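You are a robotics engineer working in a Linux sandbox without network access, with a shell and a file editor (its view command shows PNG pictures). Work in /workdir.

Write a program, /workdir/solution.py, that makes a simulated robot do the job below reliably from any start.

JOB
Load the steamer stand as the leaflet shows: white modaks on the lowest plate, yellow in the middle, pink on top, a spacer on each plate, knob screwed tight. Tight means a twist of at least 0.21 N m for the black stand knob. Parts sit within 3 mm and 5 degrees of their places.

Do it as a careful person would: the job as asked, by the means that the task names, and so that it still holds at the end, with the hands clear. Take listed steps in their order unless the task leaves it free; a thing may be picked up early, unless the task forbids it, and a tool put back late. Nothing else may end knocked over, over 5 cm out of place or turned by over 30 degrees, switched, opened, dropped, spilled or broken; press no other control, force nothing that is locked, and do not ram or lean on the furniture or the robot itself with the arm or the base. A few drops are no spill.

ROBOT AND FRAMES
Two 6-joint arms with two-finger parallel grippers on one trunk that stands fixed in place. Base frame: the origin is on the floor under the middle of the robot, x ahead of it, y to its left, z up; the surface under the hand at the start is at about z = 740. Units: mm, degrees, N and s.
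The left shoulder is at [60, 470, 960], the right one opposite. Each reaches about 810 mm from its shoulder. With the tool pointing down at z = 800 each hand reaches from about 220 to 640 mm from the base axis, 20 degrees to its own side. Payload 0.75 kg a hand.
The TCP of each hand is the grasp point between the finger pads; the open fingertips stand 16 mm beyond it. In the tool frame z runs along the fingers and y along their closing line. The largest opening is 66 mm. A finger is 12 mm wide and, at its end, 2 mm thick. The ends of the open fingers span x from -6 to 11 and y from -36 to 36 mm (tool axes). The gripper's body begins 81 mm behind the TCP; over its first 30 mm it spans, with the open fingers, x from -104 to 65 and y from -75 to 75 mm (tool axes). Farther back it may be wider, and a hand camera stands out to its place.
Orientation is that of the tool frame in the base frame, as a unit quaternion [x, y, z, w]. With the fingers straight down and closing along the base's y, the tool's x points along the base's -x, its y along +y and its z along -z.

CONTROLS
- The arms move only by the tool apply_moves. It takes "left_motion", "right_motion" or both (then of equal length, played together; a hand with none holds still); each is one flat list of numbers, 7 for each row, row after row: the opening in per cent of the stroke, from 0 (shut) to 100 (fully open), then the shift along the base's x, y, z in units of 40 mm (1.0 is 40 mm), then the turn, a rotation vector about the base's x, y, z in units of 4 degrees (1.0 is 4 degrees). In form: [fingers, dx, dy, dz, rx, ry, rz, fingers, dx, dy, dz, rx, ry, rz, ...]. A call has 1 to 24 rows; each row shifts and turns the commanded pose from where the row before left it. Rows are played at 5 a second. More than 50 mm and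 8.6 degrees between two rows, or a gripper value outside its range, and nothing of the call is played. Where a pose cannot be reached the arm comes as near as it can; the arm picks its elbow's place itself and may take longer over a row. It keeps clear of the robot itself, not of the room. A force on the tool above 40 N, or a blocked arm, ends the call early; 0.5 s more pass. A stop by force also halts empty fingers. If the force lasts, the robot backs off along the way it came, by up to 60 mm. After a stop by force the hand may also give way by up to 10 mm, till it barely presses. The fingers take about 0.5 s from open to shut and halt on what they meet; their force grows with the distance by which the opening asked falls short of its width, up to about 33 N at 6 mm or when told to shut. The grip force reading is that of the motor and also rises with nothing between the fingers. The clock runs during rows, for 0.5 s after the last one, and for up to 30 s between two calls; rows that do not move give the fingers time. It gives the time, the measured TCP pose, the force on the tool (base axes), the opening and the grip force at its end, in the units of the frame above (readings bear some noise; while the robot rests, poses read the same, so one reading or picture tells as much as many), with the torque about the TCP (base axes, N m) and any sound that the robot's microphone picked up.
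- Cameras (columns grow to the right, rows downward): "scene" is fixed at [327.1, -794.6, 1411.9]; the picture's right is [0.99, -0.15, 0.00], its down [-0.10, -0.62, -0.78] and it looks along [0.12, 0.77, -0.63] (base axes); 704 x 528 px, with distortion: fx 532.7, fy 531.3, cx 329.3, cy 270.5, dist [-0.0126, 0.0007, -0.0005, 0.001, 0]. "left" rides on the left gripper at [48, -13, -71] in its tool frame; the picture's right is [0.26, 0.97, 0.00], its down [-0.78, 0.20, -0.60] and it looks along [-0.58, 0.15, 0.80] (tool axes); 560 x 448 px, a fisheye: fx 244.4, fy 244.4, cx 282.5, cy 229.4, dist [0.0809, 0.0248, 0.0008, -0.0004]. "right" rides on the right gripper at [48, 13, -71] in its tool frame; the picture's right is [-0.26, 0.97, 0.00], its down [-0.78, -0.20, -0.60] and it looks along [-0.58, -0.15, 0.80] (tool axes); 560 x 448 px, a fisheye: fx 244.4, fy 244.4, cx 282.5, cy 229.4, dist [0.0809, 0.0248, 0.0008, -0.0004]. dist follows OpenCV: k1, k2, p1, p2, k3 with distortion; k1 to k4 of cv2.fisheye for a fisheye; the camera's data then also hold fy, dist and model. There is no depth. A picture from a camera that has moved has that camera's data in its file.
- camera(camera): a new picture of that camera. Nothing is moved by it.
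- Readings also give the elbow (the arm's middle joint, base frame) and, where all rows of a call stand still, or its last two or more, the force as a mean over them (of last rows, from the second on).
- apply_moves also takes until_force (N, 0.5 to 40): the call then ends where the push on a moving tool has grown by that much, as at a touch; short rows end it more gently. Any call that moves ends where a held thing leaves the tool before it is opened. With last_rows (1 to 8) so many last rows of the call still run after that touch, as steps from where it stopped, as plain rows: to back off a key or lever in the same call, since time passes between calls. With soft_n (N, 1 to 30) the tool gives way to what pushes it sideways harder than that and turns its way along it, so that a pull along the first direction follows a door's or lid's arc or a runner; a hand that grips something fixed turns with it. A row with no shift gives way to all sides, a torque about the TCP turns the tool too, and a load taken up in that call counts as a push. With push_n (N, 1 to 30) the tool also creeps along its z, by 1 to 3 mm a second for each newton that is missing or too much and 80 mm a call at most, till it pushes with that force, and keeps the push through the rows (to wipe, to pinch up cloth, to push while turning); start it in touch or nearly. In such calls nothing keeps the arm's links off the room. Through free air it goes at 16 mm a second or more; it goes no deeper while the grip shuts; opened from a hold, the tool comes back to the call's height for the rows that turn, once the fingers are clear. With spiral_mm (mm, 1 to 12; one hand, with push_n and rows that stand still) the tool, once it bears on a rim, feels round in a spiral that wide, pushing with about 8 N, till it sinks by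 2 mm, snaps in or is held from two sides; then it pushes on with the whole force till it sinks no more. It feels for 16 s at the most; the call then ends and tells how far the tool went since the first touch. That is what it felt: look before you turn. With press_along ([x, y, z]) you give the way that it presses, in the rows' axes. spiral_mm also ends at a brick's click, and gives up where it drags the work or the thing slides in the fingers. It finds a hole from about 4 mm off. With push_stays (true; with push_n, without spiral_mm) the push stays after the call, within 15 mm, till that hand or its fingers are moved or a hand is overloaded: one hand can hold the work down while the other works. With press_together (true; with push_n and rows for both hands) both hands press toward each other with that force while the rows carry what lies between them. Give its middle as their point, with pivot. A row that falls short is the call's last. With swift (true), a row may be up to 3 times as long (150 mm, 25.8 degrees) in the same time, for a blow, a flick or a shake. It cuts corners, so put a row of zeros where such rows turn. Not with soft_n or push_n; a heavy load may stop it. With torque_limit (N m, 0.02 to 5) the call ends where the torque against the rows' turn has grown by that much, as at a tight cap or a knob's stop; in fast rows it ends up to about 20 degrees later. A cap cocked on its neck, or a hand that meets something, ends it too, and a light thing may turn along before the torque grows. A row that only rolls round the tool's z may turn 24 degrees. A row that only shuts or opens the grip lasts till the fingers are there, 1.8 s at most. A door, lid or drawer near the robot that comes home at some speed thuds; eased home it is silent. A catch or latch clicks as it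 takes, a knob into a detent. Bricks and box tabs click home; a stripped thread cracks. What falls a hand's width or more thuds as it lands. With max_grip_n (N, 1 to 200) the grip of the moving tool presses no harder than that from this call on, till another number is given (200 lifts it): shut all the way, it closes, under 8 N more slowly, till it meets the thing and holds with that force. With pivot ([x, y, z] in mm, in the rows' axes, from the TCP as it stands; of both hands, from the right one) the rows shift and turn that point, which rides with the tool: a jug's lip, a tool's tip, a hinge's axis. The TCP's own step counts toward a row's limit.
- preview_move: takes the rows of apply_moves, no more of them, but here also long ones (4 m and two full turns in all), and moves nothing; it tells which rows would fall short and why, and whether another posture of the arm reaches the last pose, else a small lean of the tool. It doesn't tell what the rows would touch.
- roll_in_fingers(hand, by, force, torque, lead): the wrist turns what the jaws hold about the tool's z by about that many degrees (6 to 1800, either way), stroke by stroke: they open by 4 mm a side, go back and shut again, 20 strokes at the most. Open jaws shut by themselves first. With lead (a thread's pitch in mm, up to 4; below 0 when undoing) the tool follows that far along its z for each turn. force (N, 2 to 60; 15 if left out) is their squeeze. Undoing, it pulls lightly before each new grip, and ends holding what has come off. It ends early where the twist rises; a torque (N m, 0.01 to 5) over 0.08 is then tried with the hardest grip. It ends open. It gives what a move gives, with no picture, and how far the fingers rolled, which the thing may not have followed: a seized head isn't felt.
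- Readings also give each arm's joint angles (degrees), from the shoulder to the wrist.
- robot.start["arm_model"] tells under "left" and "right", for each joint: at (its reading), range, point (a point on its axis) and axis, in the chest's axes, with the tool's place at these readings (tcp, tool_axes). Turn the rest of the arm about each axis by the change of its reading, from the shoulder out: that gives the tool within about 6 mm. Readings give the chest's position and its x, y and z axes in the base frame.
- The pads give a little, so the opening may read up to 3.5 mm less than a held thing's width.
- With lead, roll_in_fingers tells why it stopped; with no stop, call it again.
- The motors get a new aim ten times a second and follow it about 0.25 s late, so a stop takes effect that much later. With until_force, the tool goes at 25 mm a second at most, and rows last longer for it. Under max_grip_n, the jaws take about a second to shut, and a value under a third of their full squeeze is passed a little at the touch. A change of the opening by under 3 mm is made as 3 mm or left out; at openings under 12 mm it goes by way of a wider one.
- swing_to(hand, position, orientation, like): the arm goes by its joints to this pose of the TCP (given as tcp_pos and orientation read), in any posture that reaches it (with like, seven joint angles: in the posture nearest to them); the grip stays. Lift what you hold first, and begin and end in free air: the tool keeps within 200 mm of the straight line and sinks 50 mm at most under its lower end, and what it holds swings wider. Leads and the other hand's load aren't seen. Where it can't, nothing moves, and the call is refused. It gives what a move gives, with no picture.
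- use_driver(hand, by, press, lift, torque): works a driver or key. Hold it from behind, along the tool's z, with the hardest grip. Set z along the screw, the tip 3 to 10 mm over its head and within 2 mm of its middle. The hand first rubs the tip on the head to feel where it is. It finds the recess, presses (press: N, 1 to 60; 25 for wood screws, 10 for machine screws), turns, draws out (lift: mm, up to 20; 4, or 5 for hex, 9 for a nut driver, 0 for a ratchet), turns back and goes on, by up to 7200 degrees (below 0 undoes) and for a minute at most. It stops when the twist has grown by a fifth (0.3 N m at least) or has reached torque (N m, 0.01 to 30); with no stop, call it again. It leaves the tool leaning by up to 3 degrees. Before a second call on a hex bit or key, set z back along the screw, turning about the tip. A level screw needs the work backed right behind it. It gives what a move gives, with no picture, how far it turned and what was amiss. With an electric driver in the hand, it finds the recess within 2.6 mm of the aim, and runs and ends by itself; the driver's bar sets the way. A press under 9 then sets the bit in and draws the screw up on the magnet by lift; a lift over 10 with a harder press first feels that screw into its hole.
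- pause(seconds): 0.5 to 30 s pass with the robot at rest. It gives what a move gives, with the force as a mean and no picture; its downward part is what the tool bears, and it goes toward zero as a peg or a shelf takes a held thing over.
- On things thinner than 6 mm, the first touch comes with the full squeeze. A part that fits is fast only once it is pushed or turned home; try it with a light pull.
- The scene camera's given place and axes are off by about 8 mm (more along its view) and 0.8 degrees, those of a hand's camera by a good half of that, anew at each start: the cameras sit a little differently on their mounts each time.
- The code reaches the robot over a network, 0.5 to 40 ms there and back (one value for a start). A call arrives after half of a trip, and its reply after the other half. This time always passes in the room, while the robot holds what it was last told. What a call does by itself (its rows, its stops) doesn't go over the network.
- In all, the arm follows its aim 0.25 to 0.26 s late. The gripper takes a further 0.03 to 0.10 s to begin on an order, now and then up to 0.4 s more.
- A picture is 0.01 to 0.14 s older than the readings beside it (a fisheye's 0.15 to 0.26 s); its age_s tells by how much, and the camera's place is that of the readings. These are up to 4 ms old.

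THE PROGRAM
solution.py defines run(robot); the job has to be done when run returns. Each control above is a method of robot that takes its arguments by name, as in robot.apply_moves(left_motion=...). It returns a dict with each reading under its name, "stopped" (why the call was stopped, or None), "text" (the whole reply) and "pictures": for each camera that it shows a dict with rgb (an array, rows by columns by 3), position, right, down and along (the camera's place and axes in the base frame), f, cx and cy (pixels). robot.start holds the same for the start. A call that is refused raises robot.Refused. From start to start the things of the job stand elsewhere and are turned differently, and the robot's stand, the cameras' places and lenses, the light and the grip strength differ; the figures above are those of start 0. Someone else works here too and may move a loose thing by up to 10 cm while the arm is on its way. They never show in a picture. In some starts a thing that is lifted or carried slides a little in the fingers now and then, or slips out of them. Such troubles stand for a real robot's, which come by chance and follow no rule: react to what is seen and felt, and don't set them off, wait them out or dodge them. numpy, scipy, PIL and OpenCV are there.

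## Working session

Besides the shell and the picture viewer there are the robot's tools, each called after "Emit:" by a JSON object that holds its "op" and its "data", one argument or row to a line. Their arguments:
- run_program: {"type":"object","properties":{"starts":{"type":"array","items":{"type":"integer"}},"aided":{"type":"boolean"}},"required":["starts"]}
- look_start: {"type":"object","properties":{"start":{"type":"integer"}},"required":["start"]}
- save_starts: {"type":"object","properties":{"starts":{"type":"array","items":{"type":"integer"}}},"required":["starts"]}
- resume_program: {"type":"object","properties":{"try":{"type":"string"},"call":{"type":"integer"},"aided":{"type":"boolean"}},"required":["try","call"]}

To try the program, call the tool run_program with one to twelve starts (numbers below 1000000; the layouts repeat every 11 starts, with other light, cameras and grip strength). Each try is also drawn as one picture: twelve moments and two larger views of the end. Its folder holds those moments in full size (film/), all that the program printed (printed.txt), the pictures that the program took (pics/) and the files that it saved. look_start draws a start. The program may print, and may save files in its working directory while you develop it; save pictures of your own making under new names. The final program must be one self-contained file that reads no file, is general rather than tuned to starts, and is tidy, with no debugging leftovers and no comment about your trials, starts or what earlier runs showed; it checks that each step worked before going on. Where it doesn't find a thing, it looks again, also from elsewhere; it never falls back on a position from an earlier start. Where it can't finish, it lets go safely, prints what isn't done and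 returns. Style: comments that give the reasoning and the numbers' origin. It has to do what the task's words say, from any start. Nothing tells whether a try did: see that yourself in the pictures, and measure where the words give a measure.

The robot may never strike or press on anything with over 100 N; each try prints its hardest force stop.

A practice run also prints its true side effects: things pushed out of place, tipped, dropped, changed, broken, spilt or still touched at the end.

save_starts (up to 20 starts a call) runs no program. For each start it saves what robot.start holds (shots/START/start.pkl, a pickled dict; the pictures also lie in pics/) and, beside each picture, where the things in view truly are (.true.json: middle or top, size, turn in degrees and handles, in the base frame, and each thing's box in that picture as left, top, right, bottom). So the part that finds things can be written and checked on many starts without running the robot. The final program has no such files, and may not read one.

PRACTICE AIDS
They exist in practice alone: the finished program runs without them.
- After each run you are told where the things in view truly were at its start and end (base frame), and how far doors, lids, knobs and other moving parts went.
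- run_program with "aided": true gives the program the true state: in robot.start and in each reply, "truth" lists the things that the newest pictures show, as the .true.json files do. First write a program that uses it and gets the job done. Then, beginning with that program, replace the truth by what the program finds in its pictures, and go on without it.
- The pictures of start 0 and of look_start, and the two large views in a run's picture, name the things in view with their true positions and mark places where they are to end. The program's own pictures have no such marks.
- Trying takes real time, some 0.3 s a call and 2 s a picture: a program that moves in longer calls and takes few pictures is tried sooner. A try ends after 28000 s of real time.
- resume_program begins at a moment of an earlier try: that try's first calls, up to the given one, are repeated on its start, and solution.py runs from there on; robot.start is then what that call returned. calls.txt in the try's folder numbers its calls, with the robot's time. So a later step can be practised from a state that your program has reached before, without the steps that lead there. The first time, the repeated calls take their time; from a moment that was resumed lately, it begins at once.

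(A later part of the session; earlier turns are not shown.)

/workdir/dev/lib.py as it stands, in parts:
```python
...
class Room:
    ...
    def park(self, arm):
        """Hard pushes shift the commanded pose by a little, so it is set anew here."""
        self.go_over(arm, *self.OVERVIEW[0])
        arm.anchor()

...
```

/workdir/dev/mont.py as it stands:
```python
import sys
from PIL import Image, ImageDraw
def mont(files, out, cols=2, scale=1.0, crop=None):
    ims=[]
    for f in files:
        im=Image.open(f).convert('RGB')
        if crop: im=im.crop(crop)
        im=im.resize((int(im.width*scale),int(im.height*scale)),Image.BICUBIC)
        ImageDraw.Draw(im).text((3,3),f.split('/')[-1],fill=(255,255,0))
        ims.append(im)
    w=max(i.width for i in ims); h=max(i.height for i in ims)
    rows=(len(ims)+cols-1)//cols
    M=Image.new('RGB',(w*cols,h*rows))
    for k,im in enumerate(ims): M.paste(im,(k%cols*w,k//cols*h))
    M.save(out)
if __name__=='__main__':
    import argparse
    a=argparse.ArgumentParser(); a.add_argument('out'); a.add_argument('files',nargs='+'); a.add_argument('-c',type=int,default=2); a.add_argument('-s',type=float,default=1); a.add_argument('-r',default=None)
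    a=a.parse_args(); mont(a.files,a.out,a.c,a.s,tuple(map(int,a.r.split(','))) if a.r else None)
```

View /workdir/runs/056_start416/film.png

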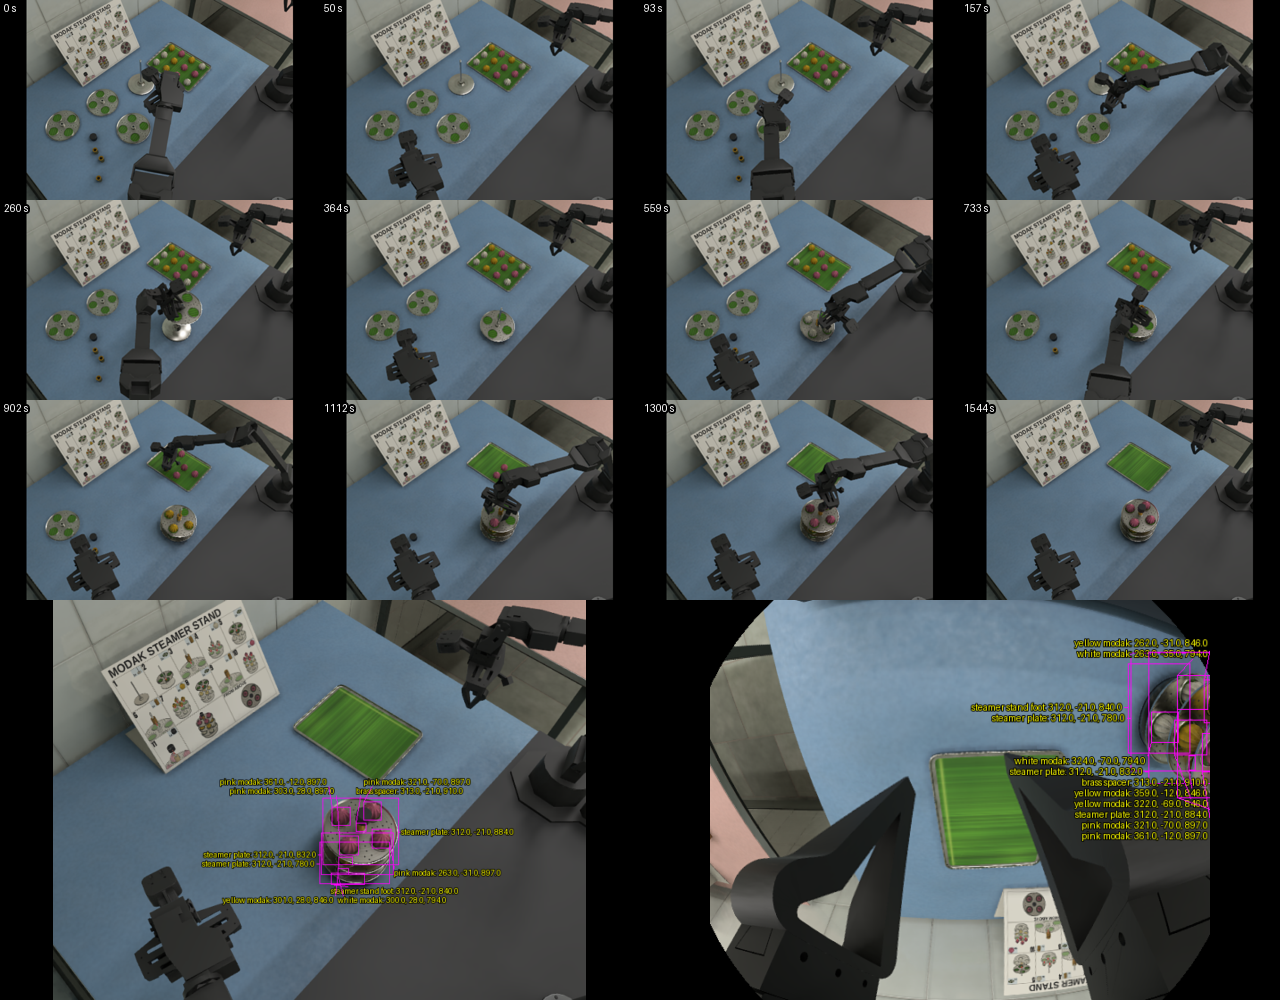

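```bash
cd /workdir && cat > dev/recov.py <<'EOF'
"""Recoveries in a run, told from its calls: a search is four (move, picture) pairs and a park; a stop adds a swing_to before the park."""
import sys,glob,re
for pat in sys.argv[1:]:
    for d in sorted(glob.glob(f'/workdir/runs/{pat}*')):
        L=[l.split() for l in open(d+'/calls.txt')]; L=[l for l in L if len(l)>3]
        s=''.join({'swing_to':'S','apply_moves':'m','camera':'c'}.get(l[3],'?') for l in L)
        stops=[m.start()+1 for m in re.finditer(r'(?=Sm{1,2}Sm{1,2}cm{1,2}cm{1,2}cm{1,2}cm{1,2}S)',s) if m.start()>40]
        looks=[m.start()+1 for m in re.finditer(r'(?=Sm{1,2}cm{1,2}cm{1,2}cm{1,2}cm{1,2}S)',s) if m.start()>40]
        print(d.split('/')[-1],'stops near',stops,'searches near',looks)
EOF
python3 dev/recov.py 048 051_start325 052_start400 055; grep -H TROUBLE runs/048*/trace.txt runs/051_start325/trace.txt | cut -c1-130; echo; python3 dev/recov.py 056
```

```text
048_start312 stops near [79] searches near [81]
048_start313 stops near [] searches near []
048_start314 stops near [] searches near [74, 528, 606]
048_start315 stops near [] searches near [101, 155]
048_start316 stops near [77] searches near [79]
048_start317 stops near [352] searches near [102, 354]
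051_start325 stops near [78] searches near [80, 108]
052_start400 stops near [122] searches near [124, 549, 591, 633, 675, 717, 759, 801, 843, 885, 927]
055_start400 stops near [] searches near [420]
055_start406 stops near [] searches near [87]
055_start407 stops near [] searches near [346]
055_start408 stops near [] searches near []
055_start409 stops near [] searches near [225]
055_start410 stops near [] searches near []
runs/048_start312/trace.txt:[74 197s] TROUBLE the left arm was stopped: stopped in row 7 (left hand): the held thing left the tool
runs/048_start314/trace.txt:[69 185s] TROUBLE the plate is not where it was
runs/048_start314/trace.txt:[517 1128s] TROUBLE no plate is within reach
runs/048_start314/trace.txt:[595 1314s] TROUBLE no plate is within reach
runs/048_start315/trace.txt:[96 240s] TROUBLE the rod is not where it was
runs/048_start315/trace.txt:[149 358s] TROUBLE the stand is not in its place
runs/048_start316/trace.txt:[72 192s] TROUBLE the left arm was stopped: stopped in row 6 (left hand): the held thing left the tool
runs/048_start317/trace.txt:[96 249s] TROUBLE the rod is not where it was
runs/048_start317/trace.txt:[347 758s] TROUBLE the left arm was stopped: stopped in row 8 (left hand): the held thing left the too
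runs/051_start325/trace.txt:[73 191s] TROUBLE the left arm was stopped: stopped in row 6 (left hand): the held thing left the tool
runs/051_start325/trace.txt:[103 252s] TROUBLE the plate is not where it was

056_start411 stops near [] searches near [453]
056_start412 stops near [] searches near [88, 155]
056_start413 stops near [] searches near []
056_start414 stops near [] searches near [93]
056_start415 stops near [] searches near [289, 625]
056_start416 stops near [131] searches near [134]
```

Emit:
{"op": "run_program", "data": {
  "starts": [417,418,419,420,421,422]
}}

```text
start 417: the program ran to its end; ended at 1532 s after 770 calls; force stops 0; side effects: none; picture: runs/057_start417/film.png
truly, at the start (base frame, mm): steamer stand foot middle [391.0, -32.0, 840.0], turned 78.0 degrees; steamer plate middle [457.0, 196.0, 750.0], turned -83.0 degrees; brass spacer middle [506.0, 377.0, 756.0], turned -31.0 degrees; white modak middle [465.0, -369.0, 764.0], turned -14.0 degrees; white modak middle [462.0, -225.0, 764.0], turned -88.0 degrees; white modak middle [677.0, -220.0, 764.0], turned -115.0 degrees; white modak middle [679.0, -292.0, 764.0], turned -78.0 degrees; steamer plate middle [687.0, 168.0, 750.0], turned -81.0 degrees; brass spacer middle [481.0, 427.0, 756.0], turned -110.0 degrees; yellow modak middle [681.0, -363.0, 764.0], turned -41.0 degrees; yellow modak middle [607.0, -293.0, 764.0], turned 171.0 degrees; yellow modak middle [537.0, -367.0, 764.0], turned 97.0 degrees; yellow modak middle [605.0, -221.0, 764.0], turned 134.0 degrees; steamer plate middle [682.0, 405.0, 750.0], turned -36.0 degrees; brass spacer middle [310.0, 202.0, 756.0], turned -57.0 degrees; pink modak middle [533.0, -223.0, 764.0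], turned 23.0 degrees
truly, at the end (base frame, mm): steamer stand foot middle [307.0, -29.0, 840.0], turned 67.0 degrees; steamer plate middle [307.0, -29.0, 780.0], turned 150.0 degrees; brass spacer middle [307.0, -29.0, 910.0], turned -57.0 degrees; white modak middle [259.0, -42.0, 794.0], turned 48.0 degrees; white modak middle [320.0, -76.0, 794.0], turned -14.0 degrees; steamer plate middle [307.0, -29.0, 832.0], turned -125.0 degrees; yellow modak middle [257.0, -37.0, 846.0], turned 135.0 degrees; yellow modak middle [316.0, -79.0, 846.0], turned 167.0 degrees; steamer plate middle [307.0, -29.0, 884.0], turned -31.0 degrees; pink modak middle [318.0, -78.0, 897.0], turned 172.0 degrees; pink modak middle [257.0, -41.0, 897.0], turned 36.0 degrees; pink modak middle [294.0, 18.0, 897.0], turned -76.0 degrees; pink modak middle [355.0, -16.0, 897.0], turned 115.0 degrees; black stand knob middle [307.0, -29.0, 939.0], turned -10.0 degrees; steel tray with a banana leaf middle [571.0, -294.0, 744.0], turned -88.0 degrees
The stand is loaded and its knob is tight.

start 418: the program ran to its end; ended at 1471 s after 734 calls; force stops 0; side effects: none; picture: runs/057_start418/film.png
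truly, at the start (base frame, mm): steamer stand foot middle [551.0, -63.0, 840.0], turned -96.0 degrees; steamer plate middle [435.0, 147.0, 750.0], turned -78.0 degrees; brass spacer middle [369.0, 281.0, 756.0], turned -13.0 degrees; white modak middle [387.0, -437.0, 764.0], turned 1.0 degrees; white modak middle [345.0, -299.0, 764.0], turned -73.0 degrees; white modak middle [551.0, -236.0, 764.0], turned -100.0 degrees; white modak middle [573.0, -305.0, 764.0], turned -63.0 degrees; steamer plate middle [692.0, 129.0, 750.0], turned -85.0 degrees; brass spacer middle [506.0, 394.0, 756.0], turned 106.0 degrees; yellow modak middle [594.0, -374.0, 764.0], turned -26.0 degrees; yellow modak middle [504.0, -326.0, 764.0], turned -174.0 degrees; yellow modak middle [456.0, -416.0, 764.0], turned 112.0 degrees; yellow modak middle [483.0, -257.0, 764.0], turned 149.0 degrees; steamer plate middle [681.0, 376.0, 750.0], turned 145.0 degrees; brass spacer middle [302.0, 220.0, 756.0], turned 136.0 degrees; pink modak middle [414.0, -278.0, 764.0], turned 38.0 degrees
truly, at the end (base frame, mm): steamer stand foot middle [311.0, -21.0, 840.0], turned -79.0 degrees; steamer plate middle [311.0, -21.0, 780.0], turned 149.0 degrees; white modak middle [324.0, -70.0, 794.0], turned -89.0 degrees; white modak middle [263.0, -34.0, 794.0], turned 56.0 degrees; steamer plate middle [310.0, -21.0, 884.0], turned -35.0 degrees; brass spacer middle [311.0, -22.0, 910.0], turned 81.0 degrees; yellow modak middle [321.0, -69.0, 846.0], turned 34.0 degrees; yellow modak middle [261.0, -33.0, 846.0], turned -49.0 degrees; yellow modak middle [359.0, -10.0, 846.0], turned -67.0 degrees; steamer plate middle [310.0, -21.0, 832.0], turned 58.0 degrees; pink modak middle [360.0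, -12.0, 897.0], turned -155.0 degrees; pink modak middle [261.0, -29.0, 897.0], turned 80.0 degrees; pink modak middle [302.0, 29.0, 897.0], turned 126.0 degrees; pink modak middle [318.0, -72.0, 897.0], turned 48.0 degrees; black stand knob middle [311.0, -21.0, 939.0], turned -131.0 degrees; steel tray with a banana leaf middle [469.0, -336.0, 744.0], turned -73.0 degrees
The stand is loaded and its knob is tight.

start 419: the program ran to its end; ended at 1653 s after 820 calls; force stops 0; side effects: none; picture: runs/057_start419/film.png
truly, at the start (base frame, mm): steamer stand foot middle [581.0, -140.0, 840.0], turned -92.0 degrees; steamer plate middle [461.0, 67.0, 750.0], turned -101.0 degrees; brass spacer middle [468.0, 220.0, 756.0], turned 160.0 degrees; white modak middle [446.0, -463.0, 764.0], turned -15.0 degrees; white modak middle [443.0, -319.0, 764.0], turned -89.0 degrees; white modak middle [659.0, -315.0, 764.0], turned -116.0 degrees; white modak middle [660.0, -387.0, 764.0], turned -79.0 degrees; steamer plate middle [671.0, 102.0, 750.0], turned -78.0 degrees; brass spacer middle [377.0, 274.0, 756.0], turned -149.0 degrees; yellow modak middle [662.0, -459.0, 764.0], turned -42.0 degrees; yellow modak middle [588.0, -389.0, 764.0], turned 170.0 degrees; yellow modak middle [518.0, -462.0, 764.0], turned 96.0 degrees; yellow modak middle [587.0, -317.0, 764.0], turned 133.0 degrees; steamer plate middle [666.0, 368.0, 750.0], turned 107.0 degrees; brass spacer middle [519.0, 235.0, 756.0], turned 156.0 degrees; pink modak middle [515.0, -318.0, 764.0], turned 22.0 degrees
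truly, at the end (base frame, mm): steamer stand foot middle [313.0, -25.0, 840.0], turned -58.0 degrees; steamer plate middle [313.0, -24.0, 780.0], turned -122.0 degrees; white modak middle [265.0, -35.0, 794.0], turned 57.0 degrees; white modak middle [325.0, -73.0, 794.0], turned 88.0 degrees; steamer plate middle [313.0, -25.0, 884.0], turned -122.0 degrees; yellow modak middle [324.0, -74.0, 846.0], turned 17.0 degrees; yellow modak middle [264.0, -35.0, 846.0], turned -88.0 degrees; yellow modak middle [361.0, -14.0, 846.0], turned 90.0 degrees; steamer plate middle [313.0, -25.0, 832.0], turned 57.0 degrees; brass spacer middle [313.0, -25.0, 910.0], turned 121.0 degrees; pink modak middle [302.0, 24.0, 897.0], turned -81.0 degrees; pink modak middle [361.0, -15.0, 897.0], turned -122.0 degrees; pink modak middle [264.0, -37.0, 897.0], turned -177.0 degrees; pink modak middle [324.0, -73.0, 897.0], turned 37.0 degrees; black stand knob middle [313.0, -25.0, 939.0], turned -121.0 degrees; steel tray with a banana leaf middle [552.0, -389.0, 744.0], turned -89.0 degrees
The stand is loaded and its knob is tight.

start 420: the program ran to its end; ended at 1928 s after 959 calls; force stops 0; side effects: none; picture: runs/057_start420/film.png
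truly, at the start (base frame, mm): steamer stand foot middle [448.0, -67.0, 840.0], turned 160.0 degrees; steamer plate middle [458.0, 172.0, 750.0], turned -87.0 degrees; brass spacer middle [407.0, 404.0, 756.0], turned 109.0 degrees; white modak middle [450.0, -427.0, 764.0], turned -18.0 degrees; white modak middle [455.0, -283.0, 764.0], turned -92.0 degrees; white modak middle [671.0, -290.0, 764.0], turned -119.0 degrees; white modak middle [668.0, -362.0, 764.0], turned -82.0 degrees; steamer plate middle [689.0, 114.0, 750.0], turned -75.0 degrees; brass spacer middle [520.0, 390.0, 756.0], turned -3.0 degrees; yellow modak middle [666.0, -434.0, 764.0], turned -45.0 degrees; yellow modak middle [596.0, -360.0, 764.0], turned 167.0 degrees; yellow modak middle [522.0, -429.0, 764.0], turned 93.0 degrees; yellow modak middle [599.0, -288.0, 764.0], turned 130.0 degrees; steamer plate middle [758.0, 330.0, 750.0], turned -79.0 degrees; brass spacer middle [462.0, 327.0, 756.0], turned -130.0 degrees; pink modak middle [527.0, -285.0, 764.0], turned 19.0 degrees
truly, at the end (base frame, mm): steamer stand foot middle [304.0, -24.0, 840.0], turned 150.0 degrees; steamer plate middle [304.0, -24.0, 780.0], turned 150.0 degrees; white modak middle [256.0, -36.0, 794.0], turned 51.0 degrees; white modak middle [317.0, -74.0, 794.0], turned -8.0 degrees; steamer plate middle [304.0, -25.0, 884.0], turned -124.0 degrees; brass spacer middle [303.0, -24.0, 910.0], turned 11.0 degrees; yellow modak middle [332.0, -65.0, 846.0], turned 10.0 degrees; yellow modak middle [261.0, -52.0, 846.0], turned 149.0 degrees; steamer plate middle [304.0, -24.0, 832.0], turned 169.0 degrees; pink modak middle [254.0, -34.0, 897.0], turned 14.0 degrees; pink modak middle [353.0,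 -16.0, 897.0], turned -166.0 degrees; pink modak middle [314.0, -74.0, 897.0], turned 5.0 degrees; pink modak middle [293.0, 24.0, 897.0], turned -140.0 degrees; black stand knob middle [304.0, -24.0, 939.0], turned -119.0 degrees; steel tray with a banana leaf middle [560.0, -358.0, 744.0], turned -92.0 degrees
The stand is loaded and its knob is tight.

start 421: the program ran to its end; ended at 1770 s after 857 calls; force stops 0; side effects: none; picture: runs/057_start421/film.png
truly, at the start (base frame, mm): steamer stand foot middle [594.0, -87.0, 840.0], turned 85.0 degrees; steamer plate middle [431.0, 99.0, 750.0], turned -84.0 degrees; brass spacer middle [272.0, 172.0, 756.0], turned -163.0 degrees; white modak middle [470.0, -439.0, 764.0], turned 2.0 degrees; white modak middle [425.0, -302.0, 764.0], turned -72.0 degrees; white modak middle [631.0, -235.0, 764.0], turned -99.0 degrees; white modak middle [653.0, -304.0, 764.0], turned -62.0 degrees; steamer plate middle [689.0, 116.0, 750.0], turned -86.0 degrees; brass spacer middle [412.0, 291.0, 756.0], turned -117.0 degrees; yellow modak middle [675.0, -372.0, 764.0], turned -25.0 degrees; yellow modak middle [585.0, -326.0, 764.0], turned -173.0 degrees; yellow modak middle [539.0, -417.0, 764.0], turned 113.0 degrees; yellow modak middle [562.0, -258.0, 764.0], turned 150.0 degrees; steamer plate middle [626.0, 376.0, 750.0], turned -86.0 degrees; brass spacer middle [509.0, 327.0, 756.0], turned -164.0 degrees; pink modak middle [494.0, -280.0, 764.0], turned 39.0 degrees
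truly, at the end (base frame, mm): steamer stand foot middle [305.0, -26.0, 840.0], turned 111.0 degrees; steamer plate middle [305.0, -27.0, 780.0], turned -121.0 degrees; white modak middle [257.0, -39.0, 794.0], turned -171.0 degrees; white modak middle [317.0, -74.0, 794.0], turned 81.0 degrees; steamer plate middle [305.0, -27.0, 884.0], turned -125.0 degrees; yellow modak middle [256.0, -34.0, 846.0], turned -153.0 degrees; yellow modak middle [354.0, -19.0, 846.0], turned 65.0 degrees; yellow modak middle [311.0, -77.0, 846.0], turned 177.0 degrees; steamer plate middle [305.0, -27.0, 832.0], turned -126.0 degrees; brass spacer middle [305.0, -27.0, 910.0], turned 165.0 degrees; pink modak middle [256.0, -36.0, 897.0], turned 14.0 degrees; pink modak middle [314.0, -76.0, 897.0], turned 159.0 degrees; pink modak middle [296.0, 22.0, 897.0], turned -59.0 degrees; pink modak middle [354.0, -17.0, 897.0], turned 145.0 degrees; black stand knob middle [305.0, -26.0, 939.0], turned -76.0 degrees; steel tray with a banana leaf middle [550.0, -337.0, 744.0], turned -72.0 degrees
The stand is loaded and its knob is tight.

start 422: the program ran to its end; ended at 1666 s after 840 calls; force stops 0; side effects: none; picture: runs/057_start422/film.png
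truly, at the start (base frame, mm): steamer stand foot middle [529.0, -82.0, 840.0], turned 57.0 degrees; steamer plate middle [410.0, 126.0, 750.0], turned -90.0 degrees; brass spacer middle [479.0, 320.0, 756.0], turned 104.0 degrees; white modak middle [484.0, -390.0, 764.0], turned -16.0 degrees; white modak middle [483.0, -246.0, 764.0], turned -90.0 degrees; white modak middle [699.0, -245.0, 764.0], turned -117.0 degrees; white modak middle [699.0, -317.0, 764.0], turned -80.0 degrees; steamer plate middle [616.0, 159.0, 750.0], turned -78.0 degrees; brass spacer middle [427.0, 244.0, 756.0], turned -132.0 degrees; yellow modak middle [700.0, -389.0, 764.0], turned -43.0 degrees; yellow modak middle [627.0, -317.0, 764.0], turned 169.0 degrees; yellow modak middle [556.0, -389.0, 764.0], turned 95.0 degrees; yellow modak middle [627.0, -245.0, 764.0], turned 132.0 degrees; steamer plate middle [754.0, 402.0, 750.0], turned -121.0 degrees; brass spacer middle [592.0, 347.0, 756.0], turned 82.0 degrees; pink modak middle [555.0, -245.0, 764.0], turned 21.0 degrees
truly, at the end (base frame, mm): steamer stand foot middle [314.0, -22.0, 840.0], turned 77.0 degrees; steamer plate middle [315.0, -21.0, 780.0], turned 150.0 degrees; white modak middle [266.0, -34.0, 794.0], turned 126.0 degrees; white modak middle [302.0, 27.0, 794.0], turned -54.0 degrees; white modak middle [328.0, -69.0, 794.0], turned -10.0 degrees; steamer plate middle [314.0, -21.0, 832.0], turned 149.0 degrees; yellow modak middle [364.0, -10.0, 846.0], turned 122.0 degrees; yellow modak middle [326.0, -70.0, 846.0], turned -161.0 degrees; yellow modak middle [265.0, -33.0, 846.0], turned -73.0 degrees; yellow modak middle [302.0, 27.0, 846.0], turned 116.0 degrees; steamer plate middle [314.0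, -21.0, 884.0], turned 151.0 degrees; brass spacer middle [314.0, -22.0, 910.0], turned -22.0 degrees; pink modak middle [265.0, -35.0, 897.0], turned 87.0 degrees; pink modak middle [362.0, -7.0, 897.0], turned -154.0 degrees; pink modak middle [300.0, 28.0, 897.0], turned -113.0 degrees; pink modak middle [327.0, -70.0, 897.0], turned 24.0 degrees
The stand is loaded and its knob is tight.
```

```bash
cd /workdir && python3 dev/recov.py 057; cat > /tmp/ends.py <<'EOF'
import numpy as np
# start: plates (x, y, yaw) bottom to top; modaks per level, copied from the true end places
E={411:([(314,-19,151),(314,-19,150),(314,-19,-121)],[[(266,-34),(327,-68)],[(326,-68),(265,-33)],[(363,-6),(265,-31),(325,-68),(301,29)]]),
412:([(316,-23,-125),(316,-23,-125),(316,-24,-125)],[[(325,-73),(267,-32)],[(324,-72),(266,-32),(365,-15)],[(307,26),(365,-16),(266,-32),(324,-74)]]),
413:([(310,-13,-30),(310,-13,-124),(311,-13,-123)],[[(261,-27),(323,-60)],[(319,-63),(261,-24),(359,-5)],[(262,-24),(322,-62),(299,35),(361,-3)]]),
414:([(306,-20,153),(306,-21,150),(306,-20,-31)],[[(259,-35),(322,-68)],[(257,-34),(318,-70)],[(257,-33),(294,28),(318,-68),(355,-6)]]),
415:([(316,-13,152),(316,-14,-120),(316,-13,-123)],[[(268,-27),(331,-61)],[(329,-63),(365,0),(269,-26)],[(267,-23),(365,-4),(327,-61),(307,37)]]),
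416:([(312,-21,-120),(312,-21,-123),(312,-21,-124)],[[(300,28),(263,-35),(324,-70)],[(301,28),(359,-12),(262,-31),(322,-69)],[(263,-31),(321,-70),(303,28),(361,-12)]]),
417:([(307,-29,150),(307,-29,-125),(307,-29,-31)],[[(259,-42),(320,-76)],[(257,-37),(316,-79)],[(318,-78),(257,-41),(294,18),(355,-16)]]),
418:([(311,-21,149),(310,-21,58),(310,-21,-35)],[[(324,-70),(263,-34)],[(321,-69),(261,-33),(359,-10)],[(360,-12),(261,-29),(302,29),(318,-72)]]),
419:([(313,-24,-122),(313,-25,57),(313,-25,-122)],[[(265,-35),(325,-73)],[(324,-74),(264,-35),(361,-14)],[(302,24),(361,-15),(264,-37),(324,-73)]]),
420:([(304,-24,150),(304,-24,169),(304,-25,-124)],[[(256,-36),(317,-74)],[(332,-65),(261,-52)],[(254,-34),(353,-16),(314,-74),(293,24)]]),
421:([(305,-27,-121),(305,-27,-126),(305,-27,-125)],[[(257,-39),(317,-74)],[(256,-34),(354,-19),(311,-77)],[(256,-36),(314,-76),(296,22),(354,-17)]]),
422:([(315,-21,150),(314,-21,149),(314,-21,151)],[[(266,-34),(302,27),(328,-69)],[(364,-10),(326,-70),(265,-33),(302,27)],[(265,-35),(362,-7),(300,28),(327,-70)]])}
for s,(P,M) in E.items():
    e=[min(np.hypot(m[0]-x-50*np.cos(np.radians(a+45+90*k)),m[1]-y-50*np.sin(np.radians(a+45+90*k))) for k in range(4)) for (x,y,a),ms in zip(P,M) for m in ms]
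    print(s,len(e),'worst %.1f'%max(e))
EOF
python3 /tmp/ends.py; F=""; for d in runs/056_start41[1-6] runs/057_start4*; do F="$F $(ls $d/pics/*right.png | sort -t/ -k4 -n | tail -1)"; done; echo $F; python3 dev/mont.py v/m.png -c 4 -s .6 $F
```

```text
057_start417 stops near [] searches near []
057_start418 stops near [] searches near []
057_start419 stops near [] searches near [117]
057_start420 stops near [356, 600] searches near [276, 359, 534, 602]
057_start421 stops near [] searches near [109, 446]
057_start422 stops near [] searches near []
411 8 worst 1.3
412 9 worst 1.0
413 9 worst 1.8
414 8 worst 2.0
415 9 worst 1.8
416 11 worst 2.4
417 8 worst 1.8
418 9 worst 1.9
419 9 worst 1.4
420 8 worst 1.7
421 9 worst 1.9
422 11 worst 1.8
runs/056_start411/pics/882_right.png runs/056_start412/pics/926_right.png runs/056_start413/pics/859_right.png runs/056_start414/pics/855_right.png runs/056_start415/pics/902_right.png runs/056_start416/pics/828_right.png runs/057_start417/pics/830_right.png runs/057_start418/pics/793_right.png runs/057_start419/pics/881_right.png runs/057_start420/pics/1023_right.png runs/057_start421/pics/920_right.png runs/057_start422/pics/903_right.png
```

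View /workdir/runs/057_start420/film.png

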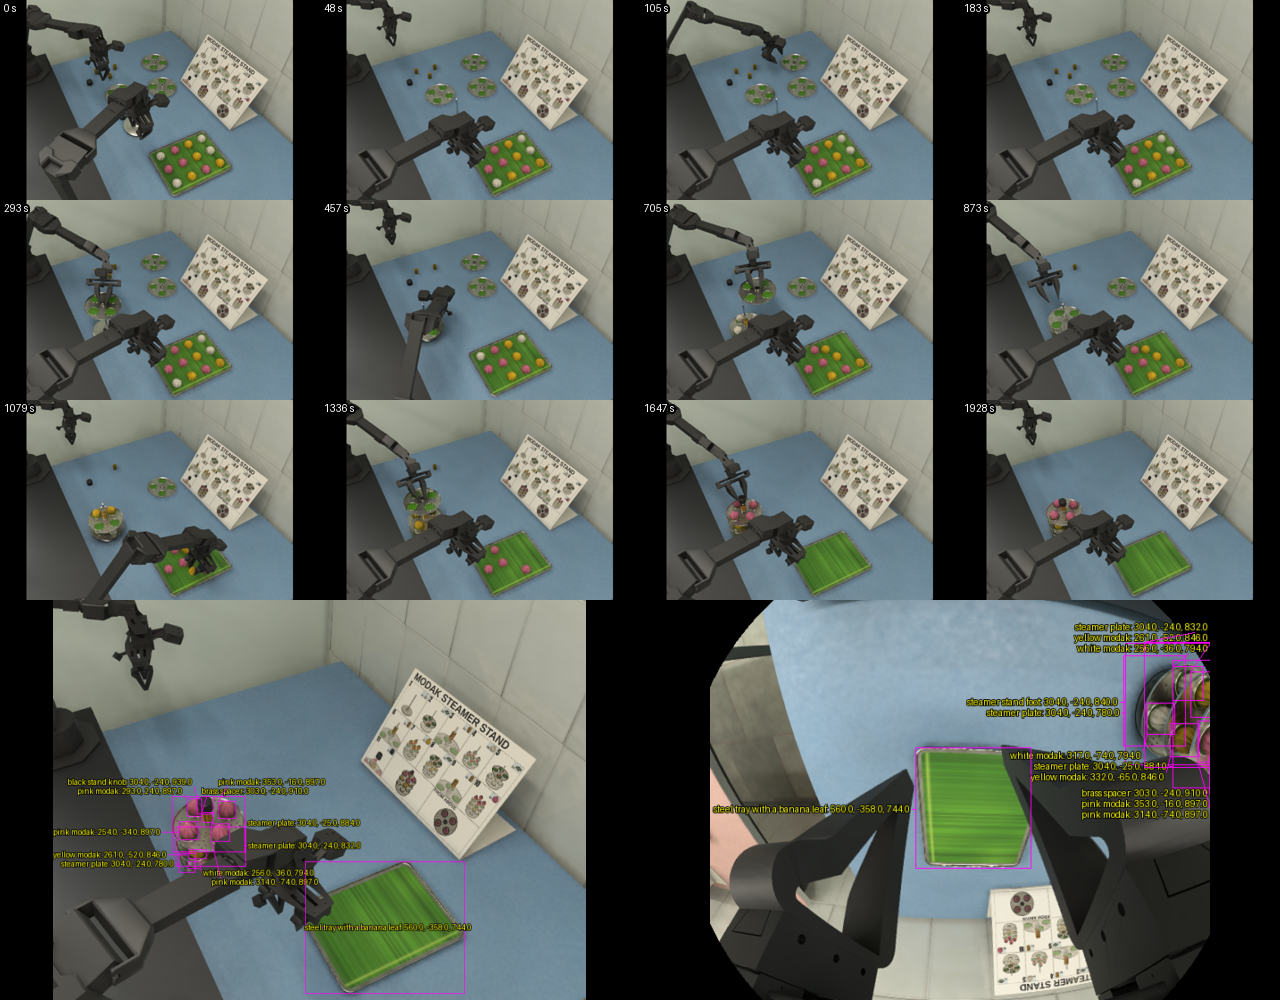

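View /workdir/v/m.png

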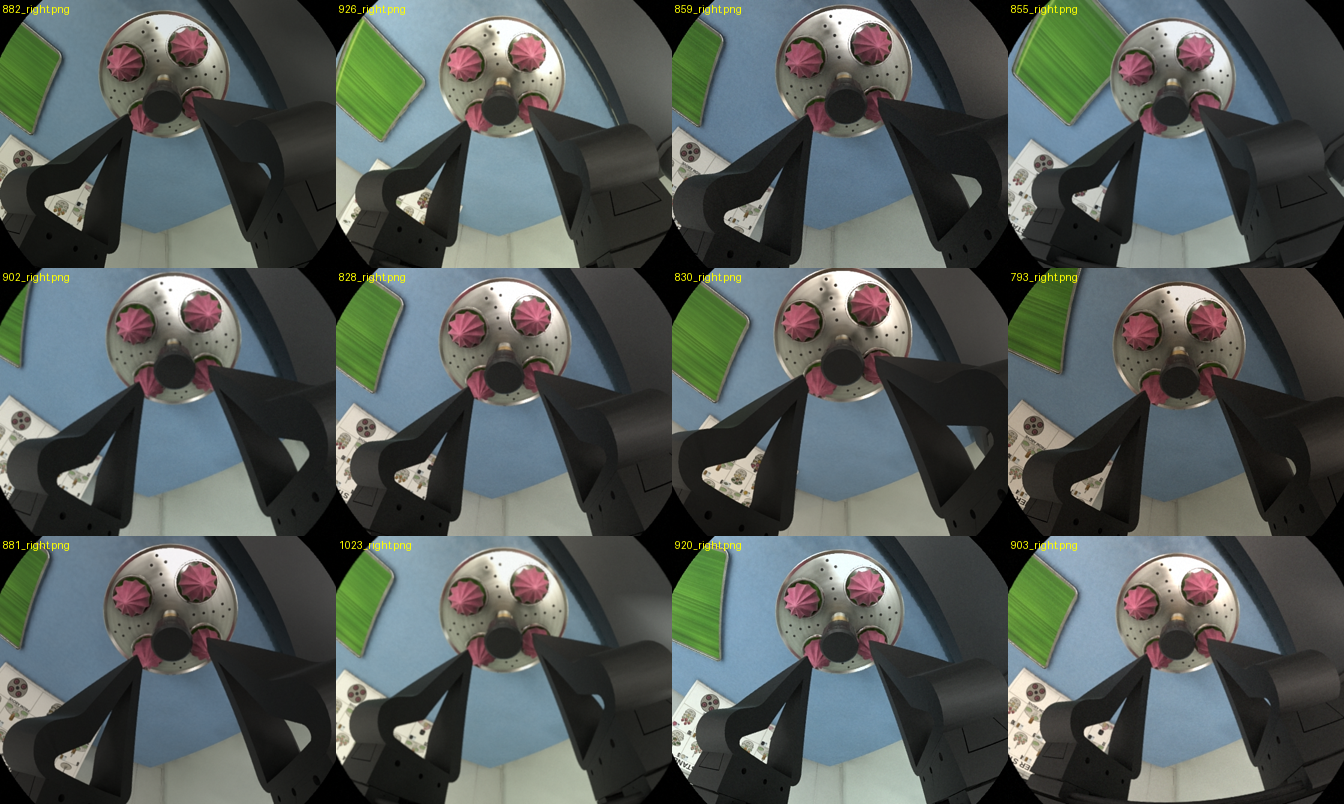

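```bash
cd /workdir && echo 416; sed -n 112,136p runs/056_start416/calls.txt | awk '{printf "%s:%s:%s ", $1,$2,substr($4,1,3)}'; echo; echo 420a; sed -n 322,360p runs/057_start420/calls.txt | awk '{printf "%s:%s:%s ", $1,$2,substr($4,1,3)}'; echo; echo 420b; sed -n 575,604p runs/057_start420/calls.txt | awk '{printf "%s:%s:%s ", $1,$2,substr($4,1,3)}'; echo; ls runs/056_start416/pics/*.png | xargs -n1 basename | sort -n | sed -n 38,62p | tr '\n' ' '; echo; cat runs/056_start416/pics/828_right.json | head -30 | tr -d '\n ' | cut -c1-600
```

```text
416
112:285.0:cam 113:289.0:app 114:289.4:cam 115:291.7:app 116:292.1:cam 117:294.4:app 118:294.8:cam 119:296.0:app 120:301.3:app 121:302.2:app 122:302.6:cam 123:305.2:app 124:306.9:app 125:307.3:cam 126:309.3:app 127:311.5:app 128:312.6:app 129:314.1:app 130:317.0:app 131:317.7:swi 132:323.1:app 133:323.8:app 134:324.5:swi 135:325.8:app 136:326.2:cam 
420a
322:719.9:app 323:724.2:app 324:728.5:app 325:728.9:cam 326:731.8:app 327:732.1:cam 328:735.2:app 329:737.5:app 330:739.0:app 331:741.5:app 332:741.9:cam 333:745.8:app 334:746.2:cam 335:748.5:app 336:748.9:cam 337:751.2:app 338:751.6:cam 339:752.8:app 340:758.1:app 341:759.0:app 342:759.4:cam 343:762.0:app 344:763.7:app 345:765.0:app 346:765.4:cam 347:767.0:app 348:767.4:cam 349:769.3:app 350:772.0:app 351:772.5:cam 352:774.5:app 353:775.6:app 354:777.2:app 355:779.9:app 356:780.6:swi 357:785.9:app 358:787.0:app 359:787.7:swi 360:789.0:app 
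420b
575:1210.8:app 576:1211.2:cam 577:1214.5:app 578:1214.9:cam 579:1218.7:app 580:1219.1:cam 581:1222.2:app 582:1222.6:cam 583:1228.6:app 584:1229.0:cam 585:1231.3:app 586:1231.7:cam 587:1234.1:app 588:1234.5:cam 589:1235.6:app 590:1240.9:app 591:1241.3:cam 592:1244.2:app 593:1246.1:app 594:1246.5:cam 595:1248.5:app 596:1251.2:app 597:1252.3:app 598:1253.8:app 599:1256.5:app 600:1257.3:swi 601:1262.5:app 602:1263.2:swi 603:1265.3:app 604:1265.7:cam 
143_left.png 146_left.png 148_left.png 150_left.png 154_left.png 158_left.png 170_left.png 172_left.png 174_left.png 176_left.png 182_left.png 184_left.png 186_left.png 192_left.png 194_left.png 196_left.png 201_left.png 204_left.png 207_left.png 210_left.png 218_left.png 220_left.png 226_left.png 231_right.png 234_right.png 
{"position":[271.9,-50.5,1053.4],"right":[-0.7063,0.7079,-0.0024],"down":[0.5504,0.5511,0.6271],"along":[0.4453,0.4416,-0.7789],"f":244.4,"cx":282.5,"cy":229.4,"fy":244.4,"dist":[0.0809,0.0248,0.0008,-0.0004],"model":"fisheye","age_s":0.212}
```

```bash
cd /workdir && cat > /tmp/pick.py <<'EOF'
import sys,glob
def pics(d,calls):
    cams=[int(l.split()[0]) for l in open(d+'/calls.txt') if 'camera' in l]
    F=sorted((f for f in glob.glob(d+'/pics/*.png') if '/000_' not in f),key=lambda f:int(f.split('/')[-1].split('_')[0]))
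    assert len(F)==len(cams),(len(F),len(cams))
    out=[]
    for c in calls: out.append(F[min(range(len(cams)),key=lambda i:abs(cams[i]-c))])
    return out
print(*pics('runs/056_start416',[122,125,136,138]),*pics('runs/057_start420',[348,351,361,363,591,594,604,606]))
EOF
python3 dev/mont.py v/m.png -c 4 -s .65 $(python3 /tmp/pick.py)
```

```text
(no output)
```

View /workdir/v/m.png

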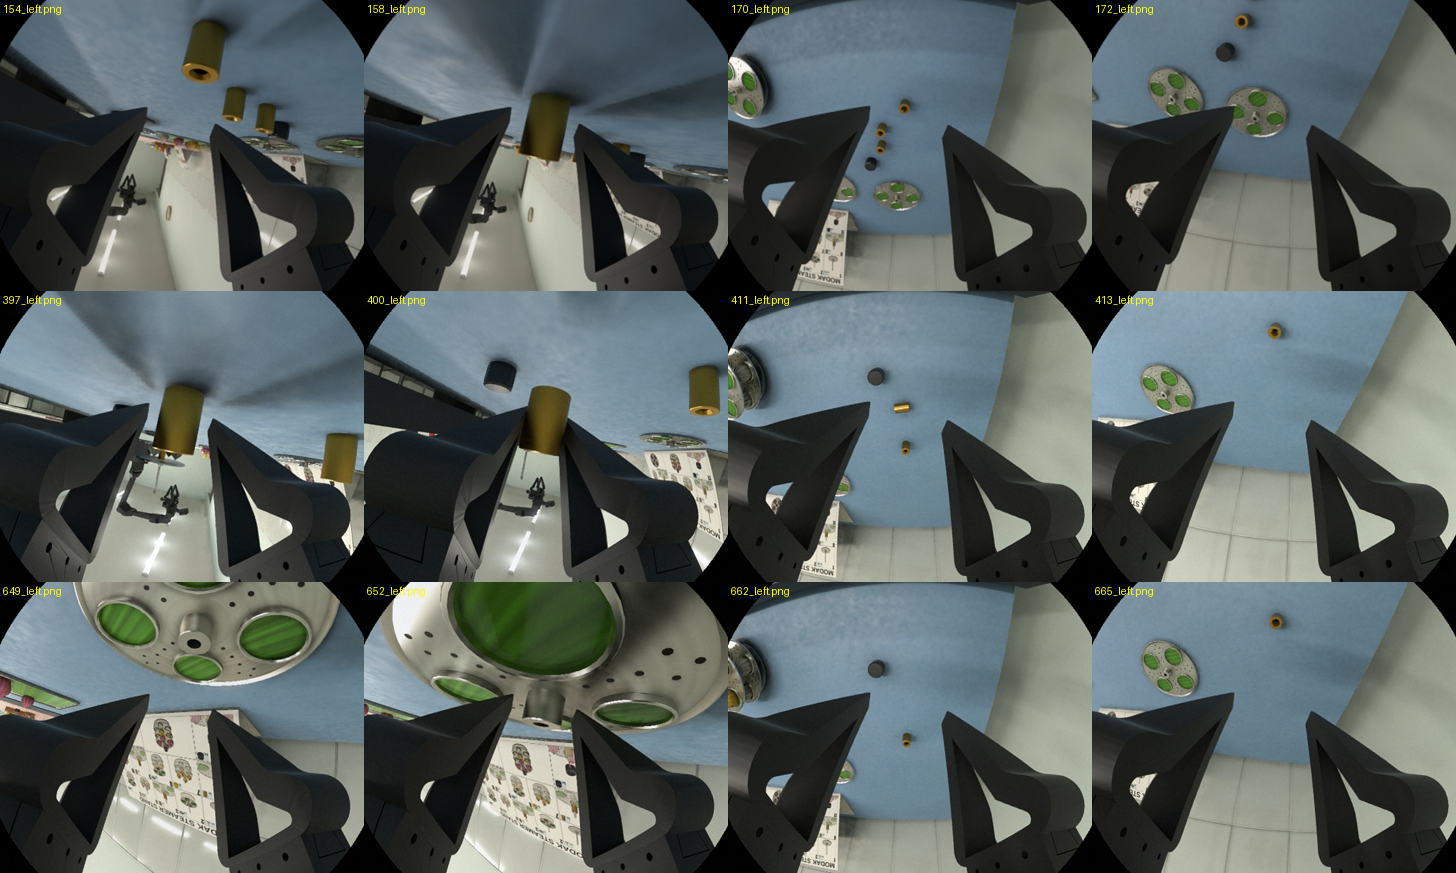

